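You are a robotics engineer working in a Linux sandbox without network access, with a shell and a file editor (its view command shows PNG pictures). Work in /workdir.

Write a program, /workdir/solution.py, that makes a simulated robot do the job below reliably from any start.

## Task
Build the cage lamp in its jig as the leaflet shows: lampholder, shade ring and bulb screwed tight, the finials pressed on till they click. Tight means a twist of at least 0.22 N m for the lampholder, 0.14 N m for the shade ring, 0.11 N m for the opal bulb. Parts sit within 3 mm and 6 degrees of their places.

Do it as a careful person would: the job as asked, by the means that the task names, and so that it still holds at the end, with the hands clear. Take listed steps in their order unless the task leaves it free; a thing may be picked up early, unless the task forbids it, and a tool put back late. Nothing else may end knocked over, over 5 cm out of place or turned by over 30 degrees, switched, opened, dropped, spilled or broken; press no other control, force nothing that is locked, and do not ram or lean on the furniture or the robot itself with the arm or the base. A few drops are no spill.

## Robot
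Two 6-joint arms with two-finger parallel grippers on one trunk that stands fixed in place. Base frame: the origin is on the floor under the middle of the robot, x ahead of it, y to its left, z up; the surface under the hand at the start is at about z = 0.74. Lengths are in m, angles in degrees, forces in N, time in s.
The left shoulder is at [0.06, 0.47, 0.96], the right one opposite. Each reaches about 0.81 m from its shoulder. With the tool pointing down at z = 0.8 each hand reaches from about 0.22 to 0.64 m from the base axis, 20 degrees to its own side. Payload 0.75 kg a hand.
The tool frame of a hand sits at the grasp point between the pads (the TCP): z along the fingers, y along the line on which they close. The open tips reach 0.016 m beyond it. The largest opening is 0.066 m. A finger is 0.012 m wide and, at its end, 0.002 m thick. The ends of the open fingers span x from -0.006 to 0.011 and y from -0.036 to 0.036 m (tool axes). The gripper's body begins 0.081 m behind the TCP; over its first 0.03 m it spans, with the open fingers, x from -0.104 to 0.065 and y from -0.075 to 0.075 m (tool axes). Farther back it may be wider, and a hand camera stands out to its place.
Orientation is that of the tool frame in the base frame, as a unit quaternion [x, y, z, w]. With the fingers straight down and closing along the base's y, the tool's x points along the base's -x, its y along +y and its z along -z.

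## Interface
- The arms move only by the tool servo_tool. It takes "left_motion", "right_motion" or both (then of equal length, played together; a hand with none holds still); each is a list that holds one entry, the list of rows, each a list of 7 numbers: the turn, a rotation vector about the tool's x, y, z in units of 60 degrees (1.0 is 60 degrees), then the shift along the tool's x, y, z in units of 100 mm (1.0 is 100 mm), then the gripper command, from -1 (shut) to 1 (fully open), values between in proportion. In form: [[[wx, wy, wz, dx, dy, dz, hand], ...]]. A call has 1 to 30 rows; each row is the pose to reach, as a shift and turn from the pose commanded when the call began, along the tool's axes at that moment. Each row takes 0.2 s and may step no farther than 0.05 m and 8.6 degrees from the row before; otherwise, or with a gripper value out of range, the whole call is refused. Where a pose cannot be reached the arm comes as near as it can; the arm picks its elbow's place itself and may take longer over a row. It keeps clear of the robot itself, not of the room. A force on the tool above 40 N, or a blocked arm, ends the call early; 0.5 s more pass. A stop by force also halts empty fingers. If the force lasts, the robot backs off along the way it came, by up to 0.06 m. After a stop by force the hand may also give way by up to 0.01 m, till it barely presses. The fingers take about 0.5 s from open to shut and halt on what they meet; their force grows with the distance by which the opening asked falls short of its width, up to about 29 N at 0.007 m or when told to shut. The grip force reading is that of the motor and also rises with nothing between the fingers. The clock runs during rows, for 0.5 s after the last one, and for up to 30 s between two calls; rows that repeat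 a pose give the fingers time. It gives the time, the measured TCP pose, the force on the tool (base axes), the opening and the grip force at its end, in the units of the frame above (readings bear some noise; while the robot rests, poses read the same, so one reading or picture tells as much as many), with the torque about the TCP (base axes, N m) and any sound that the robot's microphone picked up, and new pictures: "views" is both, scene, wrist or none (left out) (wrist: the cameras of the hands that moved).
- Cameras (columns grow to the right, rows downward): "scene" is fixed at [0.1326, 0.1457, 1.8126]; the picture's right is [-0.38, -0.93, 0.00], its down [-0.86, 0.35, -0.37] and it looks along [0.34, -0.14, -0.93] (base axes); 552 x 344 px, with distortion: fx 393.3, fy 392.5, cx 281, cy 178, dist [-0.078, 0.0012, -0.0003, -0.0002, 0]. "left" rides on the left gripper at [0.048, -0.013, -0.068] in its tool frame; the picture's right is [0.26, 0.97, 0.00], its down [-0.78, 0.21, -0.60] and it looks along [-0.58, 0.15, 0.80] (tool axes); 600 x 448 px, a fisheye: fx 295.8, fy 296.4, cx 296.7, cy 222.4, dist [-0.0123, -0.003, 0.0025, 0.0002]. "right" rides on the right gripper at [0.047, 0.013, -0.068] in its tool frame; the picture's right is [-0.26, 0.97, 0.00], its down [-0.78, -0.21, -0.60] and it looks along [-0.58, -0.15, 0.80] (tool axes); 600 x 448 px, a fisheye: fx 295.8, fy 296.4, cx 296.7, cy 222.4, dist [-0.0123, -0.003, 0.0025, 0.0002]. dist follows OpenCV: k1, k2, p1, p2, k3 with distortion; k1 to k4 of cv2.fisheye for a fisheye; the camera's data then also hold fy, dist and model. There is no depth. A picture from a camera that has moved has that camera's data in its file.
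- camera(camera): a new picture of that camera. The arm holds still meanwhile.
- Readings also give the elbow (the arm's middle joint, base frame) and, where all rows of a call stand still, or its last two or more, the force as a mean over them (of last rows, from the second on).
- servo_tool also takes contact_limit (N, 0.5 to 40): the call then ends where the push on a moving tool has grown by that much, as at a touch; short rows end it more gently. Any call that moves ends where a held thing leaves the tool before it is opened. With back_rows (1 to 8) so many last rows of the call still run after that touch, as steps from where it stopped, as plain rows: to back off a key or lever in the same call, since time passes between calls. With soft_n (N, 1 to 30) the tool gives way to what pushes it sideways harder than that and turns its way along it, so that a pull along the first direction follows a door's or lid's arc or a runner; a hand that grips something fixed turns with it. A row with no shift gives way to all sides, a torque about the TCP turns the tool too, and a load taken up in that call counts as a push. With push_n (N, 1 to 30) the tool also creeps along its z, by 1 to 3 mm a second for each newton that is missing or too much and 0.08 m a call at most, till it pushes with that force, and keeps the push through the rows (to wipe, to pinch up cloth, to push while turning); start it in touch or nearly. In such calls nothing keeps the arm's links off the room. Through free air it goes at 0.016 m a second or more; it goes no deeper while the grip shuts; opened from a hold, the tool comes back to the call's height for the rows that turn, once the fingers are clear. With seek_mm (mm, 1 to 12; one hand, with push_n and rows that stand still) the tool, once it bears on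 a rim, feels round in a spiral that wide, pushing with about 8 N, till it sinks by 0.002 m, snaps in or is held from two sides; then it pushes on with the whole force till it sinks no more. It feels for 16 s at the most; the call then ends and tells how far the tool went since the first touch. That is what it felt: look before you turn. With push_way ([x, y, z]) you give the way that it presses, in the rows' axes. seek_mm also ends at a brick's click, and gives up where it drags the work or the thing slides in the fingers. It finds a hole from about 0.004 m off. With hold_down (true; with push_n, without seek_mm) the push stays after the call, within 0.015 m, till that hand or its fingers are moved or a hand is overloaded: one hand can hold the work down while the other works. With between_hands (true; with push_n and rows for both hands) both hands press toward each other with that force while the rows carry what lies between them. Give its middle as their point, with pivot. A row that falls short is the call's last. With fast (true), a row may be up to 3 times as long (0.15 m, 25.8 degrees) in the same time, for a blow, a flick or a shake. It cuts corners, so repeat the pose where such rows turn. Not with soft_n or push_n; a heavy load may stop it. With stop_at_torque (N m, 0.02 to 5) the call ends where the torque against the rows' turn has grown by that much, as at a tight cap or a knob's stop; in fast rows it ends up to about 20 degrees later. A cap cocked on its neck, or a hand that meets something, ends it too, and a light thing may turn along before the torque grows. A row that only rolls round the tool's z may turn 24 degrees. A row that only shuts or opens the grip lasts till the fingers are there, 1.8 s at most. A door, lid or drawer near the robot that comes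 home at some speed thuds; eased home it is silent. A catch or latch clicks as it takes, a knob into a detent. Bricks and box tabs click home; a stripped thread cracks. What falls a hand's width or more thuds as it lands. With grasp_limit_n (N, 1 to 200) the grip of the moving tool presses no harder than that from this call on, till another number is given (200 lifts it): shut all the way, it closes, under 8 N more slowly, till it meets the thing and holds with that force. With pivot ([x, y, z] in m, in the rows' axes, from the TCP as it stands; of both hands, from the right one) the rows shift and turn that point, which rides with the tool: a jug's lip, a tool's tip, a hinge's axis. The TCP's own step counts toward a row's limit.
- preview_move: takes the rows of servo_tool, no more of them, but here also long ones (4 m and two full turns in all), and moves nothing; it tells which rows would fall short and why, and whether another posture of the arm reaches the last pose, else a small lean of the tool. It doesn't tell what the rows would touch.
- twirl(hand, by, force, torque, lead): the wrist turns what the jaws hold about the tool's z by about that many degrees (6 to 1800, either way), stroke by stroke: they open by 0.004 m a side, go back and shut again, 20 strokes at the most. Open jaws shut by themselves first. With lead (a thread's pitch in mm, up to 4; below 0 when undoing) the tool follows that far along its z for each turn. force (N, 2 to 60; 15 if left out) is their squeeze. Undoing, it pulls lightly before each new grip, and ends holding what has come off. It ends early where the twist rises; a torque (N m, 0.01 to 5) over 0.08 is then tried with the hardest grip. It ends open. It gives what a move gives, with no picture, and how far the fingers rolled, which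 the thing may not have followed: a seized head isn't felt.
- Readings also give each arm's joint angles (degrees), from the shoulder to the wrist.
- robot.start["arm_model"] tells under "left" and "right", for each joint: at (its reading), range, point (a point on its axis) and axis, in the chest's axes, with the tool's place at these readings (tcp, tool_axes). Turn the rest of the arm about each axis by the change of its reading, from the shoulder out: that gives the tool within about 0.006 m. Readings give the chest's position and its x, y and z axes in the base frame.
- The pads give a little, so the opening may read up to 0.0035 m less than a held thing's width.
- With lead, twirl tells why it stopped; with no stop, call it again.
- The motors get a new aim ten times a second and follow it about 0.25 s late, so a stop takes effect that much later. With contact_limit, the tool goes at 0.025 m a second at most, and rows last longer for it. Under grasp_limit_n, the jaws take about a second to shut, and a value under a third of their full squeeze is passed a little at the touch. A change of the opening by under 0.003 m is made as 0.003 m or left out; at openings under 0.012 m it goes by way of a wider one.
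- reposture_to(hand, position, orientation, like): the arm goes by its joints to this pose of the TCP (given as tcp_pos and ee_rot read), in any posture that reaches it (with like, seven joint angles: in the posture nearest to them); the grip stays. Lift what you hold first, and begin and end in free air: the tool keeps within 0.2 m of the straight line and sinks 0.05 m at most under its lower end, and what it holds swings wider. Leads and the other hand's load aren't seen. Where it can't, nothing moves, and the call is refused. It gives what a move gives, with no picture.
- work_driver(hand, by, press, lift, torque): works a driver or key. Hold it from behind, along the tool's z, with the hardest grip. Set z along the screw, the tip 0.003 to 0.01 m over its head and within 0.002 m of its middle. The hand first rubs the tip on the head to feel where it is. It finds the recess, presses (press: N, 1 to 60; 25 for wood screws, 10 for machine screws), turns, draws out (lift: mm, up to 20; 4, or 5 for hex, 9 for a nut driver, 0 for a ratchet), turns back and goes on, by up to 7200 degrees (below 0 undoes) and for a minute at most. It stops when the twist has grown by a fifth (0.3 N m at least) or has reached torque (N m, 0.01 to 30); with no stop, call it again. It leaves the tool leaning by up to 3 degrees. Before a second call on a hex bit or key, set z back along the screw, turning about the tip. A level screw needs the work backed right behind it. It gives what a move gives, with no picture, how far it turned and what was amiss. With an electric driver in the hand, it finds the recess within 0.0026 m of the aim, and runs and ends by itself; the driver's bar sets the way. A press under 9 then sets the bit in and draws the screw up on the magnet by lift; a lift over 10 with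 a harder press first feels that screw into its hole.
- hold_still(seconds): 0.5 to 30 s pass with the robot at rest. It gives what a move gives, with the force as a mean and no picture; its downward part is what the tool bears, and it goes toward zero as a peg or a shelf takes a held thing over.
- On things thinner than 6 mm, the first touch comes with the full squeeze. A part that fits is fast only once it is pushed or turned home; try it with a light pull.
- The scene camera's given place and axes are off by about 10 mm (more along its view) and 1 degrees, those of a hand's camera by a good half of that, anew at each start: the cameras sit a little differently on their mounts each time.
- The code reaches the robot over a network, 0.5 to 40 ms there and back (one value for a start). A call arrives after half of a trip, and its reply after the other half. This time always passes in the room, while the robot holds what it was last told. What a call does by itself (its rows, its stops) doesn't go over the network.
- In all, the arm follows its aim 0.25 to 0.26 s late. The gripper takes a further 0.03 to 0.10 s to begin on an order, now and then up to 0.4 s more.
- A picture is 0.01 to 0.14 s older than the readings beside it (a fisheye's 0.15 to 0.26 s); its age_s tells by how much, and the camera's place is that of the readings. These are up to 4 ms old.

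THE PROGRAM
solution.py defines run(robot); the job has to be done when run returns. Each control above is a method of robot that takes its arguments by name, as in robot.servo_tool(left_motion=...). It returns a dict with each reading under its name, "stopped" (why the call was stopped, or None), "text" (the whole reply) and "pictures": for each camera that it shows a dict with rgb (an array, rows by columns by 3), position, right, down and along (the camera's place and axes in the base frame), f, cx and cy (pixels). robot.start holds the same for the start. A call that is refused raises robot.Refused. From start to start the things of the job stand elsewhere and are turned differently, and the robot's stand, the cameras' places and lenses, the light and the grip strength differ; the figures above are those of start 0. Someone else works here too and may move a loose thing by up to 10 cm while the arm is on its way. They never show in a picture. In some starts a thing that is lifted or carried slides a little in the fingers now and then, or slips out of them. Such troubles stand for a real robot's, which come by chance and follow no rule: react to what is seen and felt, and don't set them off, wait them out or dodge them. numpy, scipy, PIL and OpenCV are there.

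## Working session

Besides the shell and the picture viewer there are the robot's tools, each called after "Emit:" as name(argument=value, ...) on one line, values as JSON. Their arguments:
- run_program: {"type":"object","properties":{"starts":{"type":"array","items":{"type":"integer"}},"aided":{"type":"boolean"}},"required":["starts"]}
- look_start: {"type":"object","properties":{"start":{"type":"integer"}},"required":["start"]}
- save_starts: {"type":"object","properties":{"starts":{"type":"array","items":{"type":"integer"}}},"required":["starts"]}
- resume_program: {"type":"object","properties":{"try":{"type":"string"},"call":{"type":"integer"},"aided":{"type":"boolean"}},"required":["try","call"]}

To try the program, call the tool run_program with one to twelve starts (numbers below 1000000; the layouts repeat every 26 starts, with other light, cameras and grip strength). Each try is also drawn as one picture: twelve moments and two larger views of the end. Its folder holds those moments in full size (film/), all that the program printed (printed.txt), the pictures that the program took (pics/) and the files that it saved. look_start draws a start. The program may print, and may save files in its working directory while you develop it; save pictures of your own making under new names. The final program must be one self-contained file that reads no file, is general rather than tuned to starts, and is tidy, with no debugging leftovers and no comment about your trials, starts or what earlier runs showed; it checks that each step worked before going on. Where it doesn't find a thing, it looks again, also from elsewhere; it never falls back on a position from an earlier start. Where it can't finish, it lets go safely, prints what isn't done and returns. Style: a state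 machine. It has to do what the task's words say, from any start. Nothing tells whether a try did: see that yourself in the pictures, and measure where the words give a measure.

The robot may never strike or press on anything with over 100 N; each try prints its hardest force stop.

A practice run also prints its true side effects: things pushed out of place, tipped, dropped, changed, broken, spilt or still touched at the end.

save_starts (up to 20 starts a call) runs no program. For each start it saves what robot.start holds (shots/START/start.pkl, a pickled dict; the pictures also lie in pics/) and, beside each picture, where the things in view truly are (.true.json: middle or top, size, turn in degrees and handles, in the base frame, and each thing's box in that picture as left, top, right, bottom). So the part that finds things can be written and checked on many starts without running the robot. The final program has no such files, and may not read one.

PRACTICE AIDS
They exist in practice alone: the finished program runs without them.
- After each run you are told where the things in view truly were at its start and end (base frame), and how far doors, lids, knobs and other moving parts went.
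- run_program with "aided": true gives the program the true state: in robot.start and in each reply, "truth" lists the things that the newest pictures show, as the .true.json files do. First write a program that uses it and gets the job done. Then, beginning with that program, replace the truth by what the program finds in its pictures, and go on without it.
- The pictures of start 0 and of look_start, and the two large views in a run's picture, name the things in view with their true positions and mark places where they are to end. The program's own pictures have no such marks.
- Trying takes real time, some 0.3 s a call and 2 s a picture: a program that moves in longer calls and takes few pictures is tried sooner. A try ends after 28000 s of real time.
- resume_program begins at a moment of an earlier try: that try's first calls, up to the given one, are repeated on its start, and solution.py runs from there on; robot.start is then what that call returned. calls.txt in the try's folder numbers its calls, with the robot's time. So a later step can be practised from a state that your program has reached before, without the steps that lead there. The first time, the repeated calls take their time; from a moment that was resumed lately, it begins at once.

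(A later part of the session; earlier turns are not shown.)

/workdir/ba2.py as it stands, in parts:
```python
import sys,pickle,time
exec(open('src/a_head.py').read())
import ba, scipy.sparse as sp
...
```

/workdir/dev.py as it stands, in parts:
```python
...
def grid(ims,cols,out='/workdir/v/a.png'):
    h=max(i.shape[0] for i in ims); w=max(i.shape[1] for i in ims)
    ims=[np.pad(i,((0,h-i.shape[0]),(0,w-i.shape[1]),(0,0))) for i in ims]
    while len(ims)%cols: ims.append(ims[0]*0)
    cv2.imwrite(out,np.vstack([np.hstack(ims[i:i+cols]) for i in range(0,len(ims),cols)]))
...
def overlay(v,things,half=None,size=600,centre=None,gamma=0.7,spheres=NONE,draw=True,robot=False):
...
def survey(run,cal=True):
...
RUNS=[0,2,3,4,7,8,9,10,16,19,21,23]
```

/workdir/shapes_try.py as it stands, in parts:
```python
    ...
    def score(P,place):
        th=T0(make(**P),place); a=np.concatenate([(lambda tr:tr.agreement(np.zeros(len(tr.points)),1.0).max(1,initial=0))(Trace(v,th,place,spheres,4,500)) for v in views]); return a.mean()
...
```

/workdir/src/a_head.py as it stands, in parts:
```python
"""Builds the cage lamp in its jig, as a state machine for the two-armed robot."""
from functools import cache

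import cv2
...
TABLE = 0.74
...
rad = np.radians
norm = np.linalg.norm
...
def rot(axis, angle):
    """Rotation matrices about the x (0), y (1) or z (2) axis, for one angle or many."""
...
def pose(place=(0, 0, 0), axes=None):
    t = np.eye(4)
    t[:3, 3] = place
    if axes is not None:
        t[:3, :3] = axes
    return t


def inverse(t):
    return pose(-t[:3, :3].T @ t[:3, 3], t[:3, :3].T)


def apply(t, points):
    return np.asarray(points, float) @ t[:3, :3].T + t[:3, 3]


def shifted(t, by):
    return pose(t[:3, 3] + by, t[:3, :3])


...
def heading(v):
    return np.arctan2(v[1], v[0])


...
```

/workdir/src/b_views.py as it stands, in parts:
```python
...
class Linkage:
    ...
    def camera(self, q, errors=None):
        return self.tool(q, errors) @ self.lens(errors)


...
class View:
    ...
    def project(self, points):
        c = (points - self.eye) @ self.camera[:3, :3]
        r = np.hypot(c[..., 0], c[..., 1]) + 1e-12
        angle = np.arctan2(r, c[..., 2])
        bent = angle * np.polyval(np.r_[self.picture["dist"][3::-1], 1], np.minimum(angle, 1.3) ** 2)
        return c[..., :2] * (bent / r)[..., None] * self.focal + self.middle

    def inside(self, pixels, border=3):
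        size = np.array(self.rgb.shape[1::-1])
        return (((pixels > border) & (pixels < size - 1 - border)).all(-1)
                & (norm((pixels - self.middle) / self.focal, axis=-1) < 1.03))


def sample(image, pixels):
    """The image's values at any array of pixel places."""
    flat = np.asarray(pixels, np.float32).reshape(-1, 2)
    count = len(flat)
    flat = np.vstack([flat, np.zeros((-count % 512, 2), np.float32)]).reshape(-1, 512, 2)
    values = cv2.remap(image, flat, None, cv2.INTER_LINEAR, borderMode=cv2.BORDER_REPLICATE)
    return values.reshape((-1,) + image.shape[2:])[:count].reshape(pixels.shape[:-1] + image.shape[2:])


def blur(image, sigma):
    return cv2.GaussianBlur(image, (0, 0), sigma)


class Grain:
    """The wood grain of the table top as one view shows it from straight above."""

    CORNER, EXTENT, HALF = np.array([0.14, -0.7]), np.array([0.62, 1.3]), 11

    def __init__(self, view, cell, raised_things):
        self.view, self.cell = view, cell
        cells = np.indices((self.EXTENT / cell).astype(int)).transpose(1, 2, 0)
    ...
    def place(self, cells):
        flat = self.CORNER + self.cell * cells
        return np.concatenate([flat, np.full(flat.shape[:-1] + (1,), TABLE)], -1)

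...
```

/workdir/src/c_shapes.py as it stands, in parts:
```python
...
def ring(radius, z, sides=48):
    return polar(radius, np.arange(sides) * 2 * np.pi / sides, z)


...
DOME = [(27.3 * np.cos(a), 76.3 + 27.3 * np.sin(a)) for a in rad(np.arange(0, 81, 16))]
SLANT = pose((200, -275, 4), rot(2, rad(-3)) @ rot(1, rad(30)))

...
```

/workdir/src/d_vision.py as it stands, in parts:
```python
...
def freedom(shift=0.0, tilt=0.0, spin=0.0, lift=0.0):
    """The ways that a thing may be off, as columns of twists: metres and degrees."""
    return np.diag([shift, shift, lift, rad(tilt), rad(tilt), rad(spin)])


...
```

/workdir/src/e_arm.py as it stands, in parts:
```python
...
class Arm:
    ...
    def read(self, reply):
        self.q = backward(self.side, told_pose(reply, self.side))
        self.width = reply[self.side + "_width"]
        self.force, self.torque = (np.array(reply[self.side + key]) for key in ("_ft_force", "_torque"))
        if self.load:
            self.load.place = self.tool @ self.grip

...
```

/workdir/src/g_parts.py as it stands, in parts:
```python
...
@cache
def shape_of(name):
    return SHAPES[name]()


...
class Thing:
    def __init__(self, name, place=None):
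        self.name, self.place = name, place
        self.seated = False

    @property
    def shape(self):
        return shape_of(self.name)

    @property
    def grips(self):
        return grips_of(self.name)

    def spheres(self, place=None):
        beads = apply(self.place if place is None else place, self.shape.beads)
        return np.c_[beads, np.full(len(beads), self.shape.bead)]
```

```bash
cd /workdir; python - <<'P'
s=open('src/a_head.py').read()
s=s.replace("from functools import cache\n","from functools import cache, cached_property\n")
open('src/a_head.py','w').write(s)
s=open('src/b_views.py').read()
s=s.replace('''                & (norm((pixels - self.middle) / self.focal, axis=-1) < 1.03))
''','''                & (norm((pixels - self.middle) / self.focal, axis=-1) < 1.03))

    @cached_property
    def free(self):
        """An image that is 1 where the robot is not in the way."""
        free = np.ones(self.rgb.shape[:2], np.uint8)
        rays, radii = self.robot[:, :3] - self.eye, self.robot[:, 3]
        far = norm(rays, axis=1)
        ahead = (rays @ self.camera[:3, 2] > 0.2 * far) & (far > radii)
        for pixel, size in zip(self.project(self.robot[ahead, :3]), np.arcsin(radii[ahead] / far[ahead])):
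            cv2.circle(free, np.int32(pixel), int(1.1 * size * self.focal[0] + 6), 0, -1)
        return free

    def shows(self, pixels):
        return self.inside(pixels) & (sample(self.free, pixels) > 0)

    def tint(self):
        """The picture as lightness, redness and yellowness against the table's colour."""
        pixels = self.project(np.stack(np.meshgrid(np.arange(0.28, 0.72, 0.01), np.arange(-0.55, 0.4, 0.01), TABLE), -1))
        shown, logs = self.shows(pixels), np.log(self.rgb + 10)
        table = sample(logs, pixels[shown]) if shown.any() else logs[self.free > 0]
        return (logs - np.median(table, 0)) @ np.float32([[1 / 3, 1, 0.5], [1 / 3, -1, 0.5], [1 / 3, 0, -1]])
''')
open('src/b_views.py','w').write(s)
s=open('src/c_shapes.py').read()
s=s.replace('SLANT = pose((200, -275, 4), rot(2, rad(-3)) @ rot(1, rad(30)))','SLANT = pose((0, 0, 4), rot(1, rad(30)))')
open('src/c_shapes.py','w').write(s)
P
cat > src/h_find.py <<'P'
# ----------------------------------------------------------------- finding

BLACK = ((-1.05, 0.0, -0.07), (0.35, 0.1, 0.12))
BROWN = ((-0.82, 0.24, 0.12), (0.3, 0.08, 0.1))
BRASS = ((-0.55, 0.22, 0.45), (0.5, 0.15, 0.15))
WHITE = ((0.25, -0.09, -0.16), (0.14, 0.1, 0.1))

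# For each kind of thing: its colour with its spread, and the turns about x that it can rest in.
LOOKS = {
    "leaflet": (WHITE, (0,)), "cord grip": (BRASS, (0, 86)), "collar": (BLACK, (0,)), "hub": (BROWN, (0,)),
    "lampholder": (WHITE, (0, 90)), "sleeve": (BRASS, (0, 90)), "shade ring": (BLACK, (0,)),
    "bulb": (WHITE, (80,)), "rib": (BLACK, (90, -90)), "hoop": (BLACK, (0,)), "finial": (BRASS, (0, 90)),
}


class Chart:
    """Maps of the table from above that show where several views see a colour at a height."""

    CELL = 0.003

    def __init__(self, views, low=(0.12, -0.74), high=(0.84, 0.6)):
        self.views, self.tints, self.maps = views, [view.tint() for view in views], {}
        self.flat = np.stack(np.meshgrid(*(np.arange(a, b, self.CELL) for a, b in zip(low, high)), indexing="ij"), -1)

    def map(self, colour, height):
        key = colour, round(height / 0.005)
        if key not in self.maps:
            points = np.dstack([self.flat, np.full(self.flat.shape[:2], TABLE + 0.005 * key[1])])
            total, count = np.zeros((2,) + points.shape[:2], np.float32)
            for view, tint in zip(self.views, self.tints):
                near = norm(points - view.eye, axis=-1) < 0.6
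                pixels = view.project(points[near])
                shown = view.shows(pixels)
                off = (sample(tint, pixels) - colour[0]) / colour[1]
                total[near] += shown * np.exp(-0.5 * (off ** 2).sum(1))
                count[near] += shown
            self.maps[key] = total / (count + 0.3)
        return self.maps[key]

    def spots(self, colour, beads, level, yaws, most, taken):
        """The places and yaws at which beads cover the colour best, each with its score."""
        height = min(beads[:, 2].max() * 0.7, 0.03)
        beads = beads[beads[:, 2] < height + 0.03]
        half = int(norm(beads[:, :2], axis=1).max() / self.CELL) + 6
        scores = []
        for yaw in yaws:
            inner = np.zeros((2 * half + 1,) * 2, np.float32)
            inner[tuple(np.rint((beads @ rot(2, yaw).T)[:, :2].T / self.CELL).astype(int) + half)] = 1
            inner = cv2.morphologyEx(inner, cv2.MORPH_CLOSE, np.ones((3, 3)))
            outer = cv2.dilate(inner, np.ones((9, 9))) - cv2.dilate(inner, np.ones((3, 3)))
            scores.append(cv2.filter2D(self.map(colour, level + height), -1, inner / inner.sum() - outer / outer.sum()))
        best, which = np.max(scores, 0), np.argmax(scores, 0)
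        peaks = np.argwhere((best == cv2.dilate(best, np.ones((9, 9)))) & (best > 0.05))
        found = [(best[i, j], pose(np.r_[self.flat[i, j], TABLE + level], rot(2, yaws[which[i, j]]))) for i, j in peaks]
        found = [spot for spot in found if not len(taken) or norm(taken[:, :2] - spot[1][:2, 3], axis=1).min() > 0.008]
        return sorted(found, key=lambda spot: -spot[0])[:most]

    def guesses(self, name, levels, most, taken):
        """Likely poses of a kind of thing that rests at one of the levels, clear of the taken spheres."""
        shape, (colour, tilts) = shape_of(name), LOOKS[name]
        found = []
        for tilt in tilts:
            rest = pose(axes=rot(0, rad(tilt)))
            if tilt:
                points = apply(rest, shape.points)
                rest = shifted(rest, -np.r_[apply(rest, shape.middle)[:2], points[:, 2].min()])
            yaws = rad(np.arange(0, 360, 15) if tilt else np.arange(-21, 22, 3) if name == "leaflet" else [0])
            for level in levels:
                spots = self.spots(colour, apply(rest, shape.beads), level, yaws, most, taken[taken[:, 2] > TABLE + level])
                found += [(score, place @ rest) for score, place in spots]
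        return [place for _, place in sorted(found, key=lambda spot: -spot[0])[:most]]

    def jig_guesses(self):
        """Likely poses of the jig, from the row of rib feet beside it."""
        feet = np.vstack([np.r_[home[:2, 3], 0.04] + ring(0.003, 0, 8) for home in RIB_HOMES])
        return [place for _, place in self.spots(BLACK, feet, 0, rad(np.arange(-9, 10, 1.5)), 3, NOTHING)]


def best_views(views, point, most=5):
    seeing = [view for view in views if view.shows(view.project(point[None]))[0]]
    return sorted(seeing, key=lambda view: norm(view.eye - point))[:most]


def try_guess(name, guess, ways, views, spheres):
    """How well a thing near a guessed pose agrees with the views, and the pose that agrees best."""
    thing = Thing(name, guess)
    views = best_views(views, thing.middle)
    if not views:
        return 0.0, guess
    fit = Fit([(thing, ways)], views, lambda _: spheres)
    return fit.support[0] * fit.seen[0] / (fit.seen[0] + 4), fit.places[0]
P
python - <<'P'
s=open('/workdir/src/g_parts.py').read()
s=s.replace('''@cache
def shape_of''','''RIB_HOMES = [pose((0.0235, 0.165 + 0.05 * k, 0.026), rot(1, rad(3.4))) for k in range(6)]
NOTHING = np.zeros((0, 4))


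@cache
def shape_of''').replace('''    def spheres(self, place=None):''','''    @property
    def middle(self):
        return apply(self.place, self.shape.middle)

    def spheres(self, place=None):''').replace('''}


RIB_HOMES''','''}
RIB_HOMES''')
open('/workdir/src/g_parts.py','w').write(s)
P
cat > t.py <<'P'
from dev import *
NAMES={'cord grip':'cord grip','collar':'lamp collar','hub':'slotted hub','sleeve':'brass sleeve','hoop':'cage hoop','lampholder':'lampholder','shade ring':'shade ring','bulb':'opal bulb','finial':'brass finial'}
for n in RUNS[int(sys.argv[1])::int(sys.argv[2])]:
    c,V=survey(n); t0=time.time(); ch=Chart(V); things=[]
    sph=lambda: np.vstack([NOTHING]+[t.spheres() for t in things])
    R=[try_guess('jig',g,freedom(.004,spin=1.5),V,NOTHING) for g in ch.jig_guesses()]
    J=max(R,key=lambda r:r[0])[1]
    print(n,'jig',[round(r[0],2) for r in R],J[:3,3]*1e3,np.degrees(heading(J[:3,0])))
    racks=Thing('racks',J); f=Fit([(racks,freedom(.002,spin=.7))],V,lambda _:NOTHING); racks.place=f.places[0]
    print('  racks',f.support,racks.place[:3,3]*1e3,np.degrees(heading(racks.place[:3,0])))
    things+=[Thing('jig',J),racks]
    for name,levels,most,ways in (('leaflet',(0,),2,freedom(.012,spin=2,tilt=1)),('hub',(0,),2,freedom(.004,spin=8)),('hoop',(.012,),2,freedom(.004,spin=8,tilt=3,lift=.002)),('collar',(0,),2,freedom(.004)),('shade ring',(.024,),2,freedom(.004)),('sleeve',(0,),3,freedom(.005,spin=8)),('bulb',(0,),3,freedom(.005,spin=8)),('lampholder',(.024,),3,freedom(.005,spin=8)),('finial',(0,),10,freedom(.003))):
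        G=ch.guesses(name,levels,most,sph()); R=[try_guess(name,g,ways,V,sph()) for g in G]
        print('  ',name,' '.join('%.2f%s(%d,%d)'%(s,'L' if p[2,2]<.5 else '',*((inverse(J)@p)[:2,3]*1e3)) for s,p in R))
        for s,p in sorted(R,key=lambda r:-r[0])[:6 if name=='finial' else 1]: things.append(Thing(name,p))
    print('  time %.1f'%(time.time()-t0))
P
export OMP_NUM_THREADS=1; (python t.py 0 2 > /tmp/o0 & python t.py 1 2 > /tmp/o1; wait); cat /tmp/o0 /tmp/o1
```

```text
0 jig [np.float64(0.84), np.float64(0.25), np.float64(0.29)] [470.49 -45.02 740.  ] 0.5042879325920957
  racks [np.float64(0.7091404610851465)] [470.85 -44.41 740.  ] 0.5009527844341278
   leaflet 0.75(201,-275) 0.49(199,-326)
   hub 0.92(124,21)
   hoop 0.47(-33,-346) 0.09(-350,-10)
   collar 0.82(-117,-98) 0.24(-319,-484)
   shade ring 0.31(-115,-87) 0.91(104,-331)
   sleeve 0.44L(4,-148) 0.78(-4,-120) 0.20(6,53)
   bulb 0.81L(-173,-257) 0.17L(163,-18) 0.22L(-119,-153)
   lampholder 0.86(104,-259) 0.34L(76,-244) 0.39L(190,-421)
   finial 0.80L(-167,354) 0.80(-167,349) 0.88(-32,315) 0.84L(-31,320) 0.73L(-99,423) 0.87(-93,427) 0.74(-129,161) 0.62L(14,72) 0.65L(-130,154) 0.67L(-11,473)
  time 5.3
3 jig [np.float64(0.74), np.float64(0.23), np.float64(0.22)] [429.87 -96.79 740.  ] 0.1806128058930657
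  racks [np.float64(0.7053254229011683)] [430.23 -96.87 740.  ] 0.22259428072356852
   leaflet 0.74(244,-264) 0.45(249,-327)
   hub 0.81(1,-115)
   hoop 0.43(-82,-351) 0.12(-298,-374)
   collar 0.82(119,25) 0.21(-269,-421)
   shade ring 0.35(110,26) 0.20(-269,-430)
   sleeve 0.44L(-130,51) 0.65(-137,23) 0.15(-162,207)
   bulb 0.74L(190,-262) 0.29L(351,-362) 0.13L(97,-624)
   lampholder 0.81(106,-244) 0.37L(246,-404) 0.29L(81,-220)
   finial 0.85(-186,283) 0.77L(-186,289) 0.69L(-156,200) 0.79(-151,195) 0.86(231,435) 0.79L(224,434) 0.80(207,258) 0.75L(212,260) 0.75(-25,97) 0.67L(-19,97)
  time 4.7
7 jig [np.float64(0.12), np.float64(0.17), np.float64(0.11)] [144.57 415.16 740.  ] -0.937801893742081
  racks [np.float64(0.20699518751973556)] [141.76 412.91 740.  ] 1.1512986115800958
   leaflet 0.74(635,-910) 0.49(638,-954)
   hub 0.67(546,-552) 0.30(476,-901)
   hoop 0.48(351,-880) 0.14(-14,-1000)
   collar 0.85(283,-627) 0.24(22,-1053)
   shade ring 0.33(279,-617) 0.88(499,-883)
   sleeve 0.64L(215,-721) 0.82(215,-743) 0.36(511,-759)
   bulb 0.79L(417,-1033) 0.39L(628,-857) 0.40L(647,-1036)
   lampholder 0.78(493,-805) 0.26L(608,-838) 0.39L(479,-796)
   finial 0.79(599,-132) 0.71L(592,-130) 0.69L(457,-526) 0.71L(283,-470) 0.81(284,-477) 0.78(462,-520) 0.81(249,-254) 0.73L(250,-248) 0.17L(157,-985) 0.71L(236,-519)
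  time 5.0
9 jig [np.float64(0.13), np.float64(0.09), np.float64(0.14)] [141.21 408.55 740.  ] 1.2906671993781553
  racks [np.float64(0.20440253275871728)] [136.46 407.12 740.  ] 1.9385717584788622
   leaflet 0.70(594,-823) 0.45(598,-885)
   hub 0.85(357,-677) 0.28(457,-901)
   hoop 0.48(306,-909) 0.16(-42,-995)
   collar 0.83(479,-469) 0.32(-16,-1048)
   shade ring 0.43(460,-467) 0.87(466,-892)
   sleeve 0.82(182,-745) 0.66L(183,-723) 0.32(482,-769)
   bulb 0.73L(431,-1012) 0.37L(487,-877) 0.37L(603,-922)
   lampholder 0.90L(453,-781) 0.22(541,-809) 0.32(451,-818)
   finial 0.74L(342,-457) 0.85(349,-459) 0.70L(312,-392) 0.77(313,-385) 0.83(292,-427) 0.70L(298,-427) 0.86(301,-204) 0.79L(299,-210) 0.14L(115,-979) 0.19(122,-981)
  time 4.8
16 jig [np.float64(0.78), np.float64(0.17), np.float64(0.24)] [415.22 -52.8  740.  ] -0.45159486417230277
  racks [np.float64(0.7082802140506926)] [415.61 -52.66 740.  ] -0.49959975702350923
   leaflet 0.75(236,-360) 0.45(239,-412)
   hub 0.84(-25,-139)
   hoop 0.48(-50,-380) 0.20(44,-260)
   collar 0.80(-149,-109) 0.18(-271,-478)
   shade ring 0.27(-148,-105) 0.86(105,-325)
   sleeve 0.37L(-71,-41) 0.64(-81,-15) 0.17(-137,248)
   bulb 0.73L(144,-287) 0.21L(173,-202) 0.17L(385,-590)
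   lampholder 0.88L(77,-238) 0.24(116,-245) 0.30(93,-235)
   finial 0.81(-165,374) 0.73L(-165,380) 0.63L(-147,246) 0.72(-150,240) 0.69L(153,313) 0.75(148,314) 0.83(204,229) 0.66L(-179,-21) 0.77L(209,231) 0.79(-173,-17)
  time 5.0
21 jig [np.float64(0.79), np.float64(0.08), np.float64(0.07)] [525.24   0.49 740.  ] 0.03368708484821403
  racks [np.float64(0.6692728620757247)] [525.4    0.33 740.  ] 0.007301539327684792
   leaflet 0.75(202,-373) 0.46(200,-422)
   hub 0.89(129,-39)
   hoop 0.45(-40,-354) 0.16(14,-495)
   collar 0.81(-22,-109) 0.26(-371,-529)
   shade ring 0.33(-35,-96) 0.90(103,-337)
   sleeve 0.56L(-143,-115) 0.77(-144,-142) 0.12(-261,-268)
   bulb 0.78L(57,-430) 0.39L(202,-325) 0.36L(203,-441)
   lampholder 0.79(105,-245) 0.20L(135,-356) 0.36L(72,-243)
   finial 0.84(-68,359) 0.73L(-75,358) 0.71L(-67,123) 0.72L(-75,318) 0.80(-60,123) 0.70L(-130,51) 0.83(-81,318) 0.78(-123,51) 0.76(-149,-74) 0.72L(-154,-70)
  time 5.1
2 jig [np.float64(0.8), np.float64(0.27), np.float64(0.27)] [ 418.39 -102.39  740.  ] -0.2156446652765859
  racks [np.float64(0.7407924564074747)] [ 418.54 -101.96  740.  ] -0.27325615777708384
   leaflet 0.78(225,-352) 0.78(225,-352)
   hub 0.65(-106,-143)
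   hoop 0.50(-101,-380) 0.15(-296,-375)
   collar 0.85(-59,129) 0.23(-270,-419)
   shade ring 0.34(-59,129) 0.85(104,-324)
   sleeve 0.37L(75,11) 0.73(93,0) 0.21(398,-199)
   bulb 0.77L(176,-401) 0.21L(365,-351) 0.12L(253,-563)
   lampholder 0.87(98,-247) 0.37L(88,-234) 0.18L(327,-585)
   finial 0.68L(-107,301) 0.84(-100,306) 0.82(-203,58) 0.70L(-204,64) 0.73L(-49,451) 0.88(-44,454) 0.67L(93,75) 0.71L(-143,206) 0.81(9,-88) 0.72(101,74)
  time 5.2
4 jig [np.float64(0.74), np.float64(0.23), np.float64(0.24)] [ 517.62 -102.54  740.  ] -0.3243502897264422
  racks [np.float64(0.7109405588505816)] [ 517.95 -102.26  740.  ] -0.30206470639237576
   leaflet 0.72(208,-350) 0.49(208,-399)
   hub 0.61(-121,-178)
   hoop 0.45(-64,-349) 0.19(-10,-490)
   collar 0.79(-196,-338) 0.22(-369,-397)
   shade ring 0.36(-196,-318) 0.81(119,-327)
   sleeve 0.44L(-107,-4) 0.74(-108,-25) 0.34(138,-216)
   bulb 0.78L(31,-403) 0.09L(-282,703) 0.18L(-234,758)
   lampholder 0.63(113,-250) 0.39L(97,-249) 0.46L(202,-485)
   finial 0.74L(-82,53) 0.85(-83,46) 0.88(-89,436) 0.79L(-18,504) 0.74L(-83,436) 0.74L(-162,73) 0.80(-160,80) 0.87(-17,498) 0.68L(-70,101) 0.80(-71,94)
  time 4.8
8 jig [np.float64(0.83), np.float64(0.12), np.float64(0.28)] [424.42  42.75 740.  ] -0.6850434955778935
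  racks [np.float64(0.7295045856464154)] [424.73  42.61 740.  ] -0.7558919723670997
   leaflet 0.81(232,-311) 0.51(230,-369)
   hub 0.89(-55,-155)
   hoop 0.53(-75,-355) 0.19(-299,-631)
   collar 0.80(11,85) 0.22(-280,-691)
   shade ring 0.34(7,79) 0.91(104,-325)
   sleeve 0.36L(170,-227) 0.72(183,-243) 0.19(143,-357)
   bulb 0.84L(187,-14) 0.29L(443,-466) 0.30L(345,-289)
   lampholder 0.83(113,-244) 0.36L(77,-218) 0.42L(205,-122)
   finial 0.68L(-166,69) 0.86(-159,70) 0.71L(-129,325) 0.64(129,173) 0.79(-124,329) 0.61L(135,173) 0.65L(-70,66) 0.71(-63,67) 0.68L(-105,-39) 0.58L(-142,-13)
  time 4.9
10 jig [np.float64(0.83), np.float64(0.32), np.float64(0.25)] [371.68 -99.92 740.  ] 0.1519026471419461
  racks [np.float64(0.7162855798814418)] [371.88 -99.77 740.  ] 0.11886356645903415
   leaflet 0.78(235,-208) 0.42(235,-127)
   hub 0.90(123,-11)
   hoop 0.43(-59,-344) 0.13(-249,-431)
   collar 0.80(-131,46) 0.25(-196,-451)
   shade ring 0.30(-135,50) 0.77(105,-325)
   sleeve 0.58L(-13,-182) 0.72(-13,-205) 0.27L(470,-53)
   bulb 0.79L(-56,-146) 0.22L(174,-24) 0.28L(392,-314)
   lampholder 0.27L(439,-387) 0.85(101,-257) 0.24(438,-364)
   finial 0.87(-134,246) 0.70L(-126,245) 0.78(-53,260) 0.73L(-53,254) 0.72L(-69,202) 0.72L(-124,199) 0.82(-124,191) 0.78(-76,202) 0.66L(87,103) 0.79(81,102)
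  time 4.6
19 jig [np.float64(0.13), np.float64(0.78), np.float64(0.14)] [519.04  -3.14 740.  ] -0.496836584441262
  racks [np.float64(0.6992322970504217)] [519.32  -3.04 740.  ] -0.6430440991042403
   leaflet 0.69(191,-346) 0.70(190,-346)
   hub 0.65(-11,-143)
   hoop 0.51(-36,-320) 0.14(-402,-587)
   collar 0.85(-111,-15) 0.23(-374,-638)
   shade ring 0.35(-115,-17) 0.23(-372,-622)
   sleeve 0.36L(-52,93) 0.72(-75,78) 0.18(-260,-272)
   bulb 0.25L(81,-376) 0.11L(-111,518) 0.32L(161,-306)
   lampholder 0.81(98,-244) 0.45L(82,-236) 0.35L(96,-373)
   finial 0.69L(84,92) 0.67L(-198,298) 0.71(-197,292) 0.86(90,87) 0.83L(-44,411) 0.88(-43,417) 0.86(-71,202) 0.71L(-78,201) 0.70(127,289) 0.64L(131,285)
  time 5.0
23 jig [np.float64(0.13), np.float64(0.12), np.float64(0.2)] [151.35 531.35 740.  ] 1.2567327182607086
  racks [np.float64(0.20323279711438658)] [154.75 531.25 740.  ] 1.0137552823818374
   leaflet 0.84(537,-848) 0.47(535,-770)
   hub 0.89(255,-821) 0.28(414,-945)
   hoop 0.52(188,-991) 0.11(-54,-1124)
   collar 0.82(409,-703) 0.24(-27,-1044)
   shade ring 0.36(390,-698) 0.90(400,-967)
   sleeve 0.52L(213,-659) 0.76(213,-687) 0.31(393,-843)
   bulb 0.78L(486,-1066) 0.28L(346,-913) 0.23L(497,-920)
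   lampholder 0.92L(368,-906) 0.30(409,-883) 0.12L(621,-1246)
   finial 0.74L(412,-163) 0.87(413,-156) 0.85(448,-250) 0.74L(447,-243) 0.81L(399,-649) 0.85(395,-647) 0.68L(129,-533) 0.79(122,-534) 0.77L(167,-492) 0.85(171,-487)
  time 4.9
```

```bash
cd /workdir; df -h . | tail -1; ls runs/007_start9/pics | sed -n 1,12p | tr '\n' ' '; head -8 runs/007_start9/calls.txt; cat > t.py <<'P'
from dev import *
ims=[]
for n,p in ((9,(.614,-.392,.783)),(16,(.52,-.29,.783)),(23,(.566,-.351,.783))):
    c,V=survey(n); p=np.array(p)
    for v in best_views(V,p,5): ims.append(overlay(v,[],half=45,size=300,centre=p,draw=False,gamma=1.3))
grid(ims,5)
P
python t.py
```

```text
/dev/vda        252G  2.0G   80G   3% /
000_left.json 000_left.png 000_right.json 000_right.png 000_scene.json 000_scene.png 006_right.json 006_right.png 009_right.json 009_right.png 011_right.json 011_right.png 1 0.8 s reposture_to
2 1.5 s reposture_to
3 6.7 s servo_tool
4 9.8 s servo_tool
5 9.8 s camera
6 12.8 s servo_tool
7 12.8 s camera
8 17.2 s servo_tool
```

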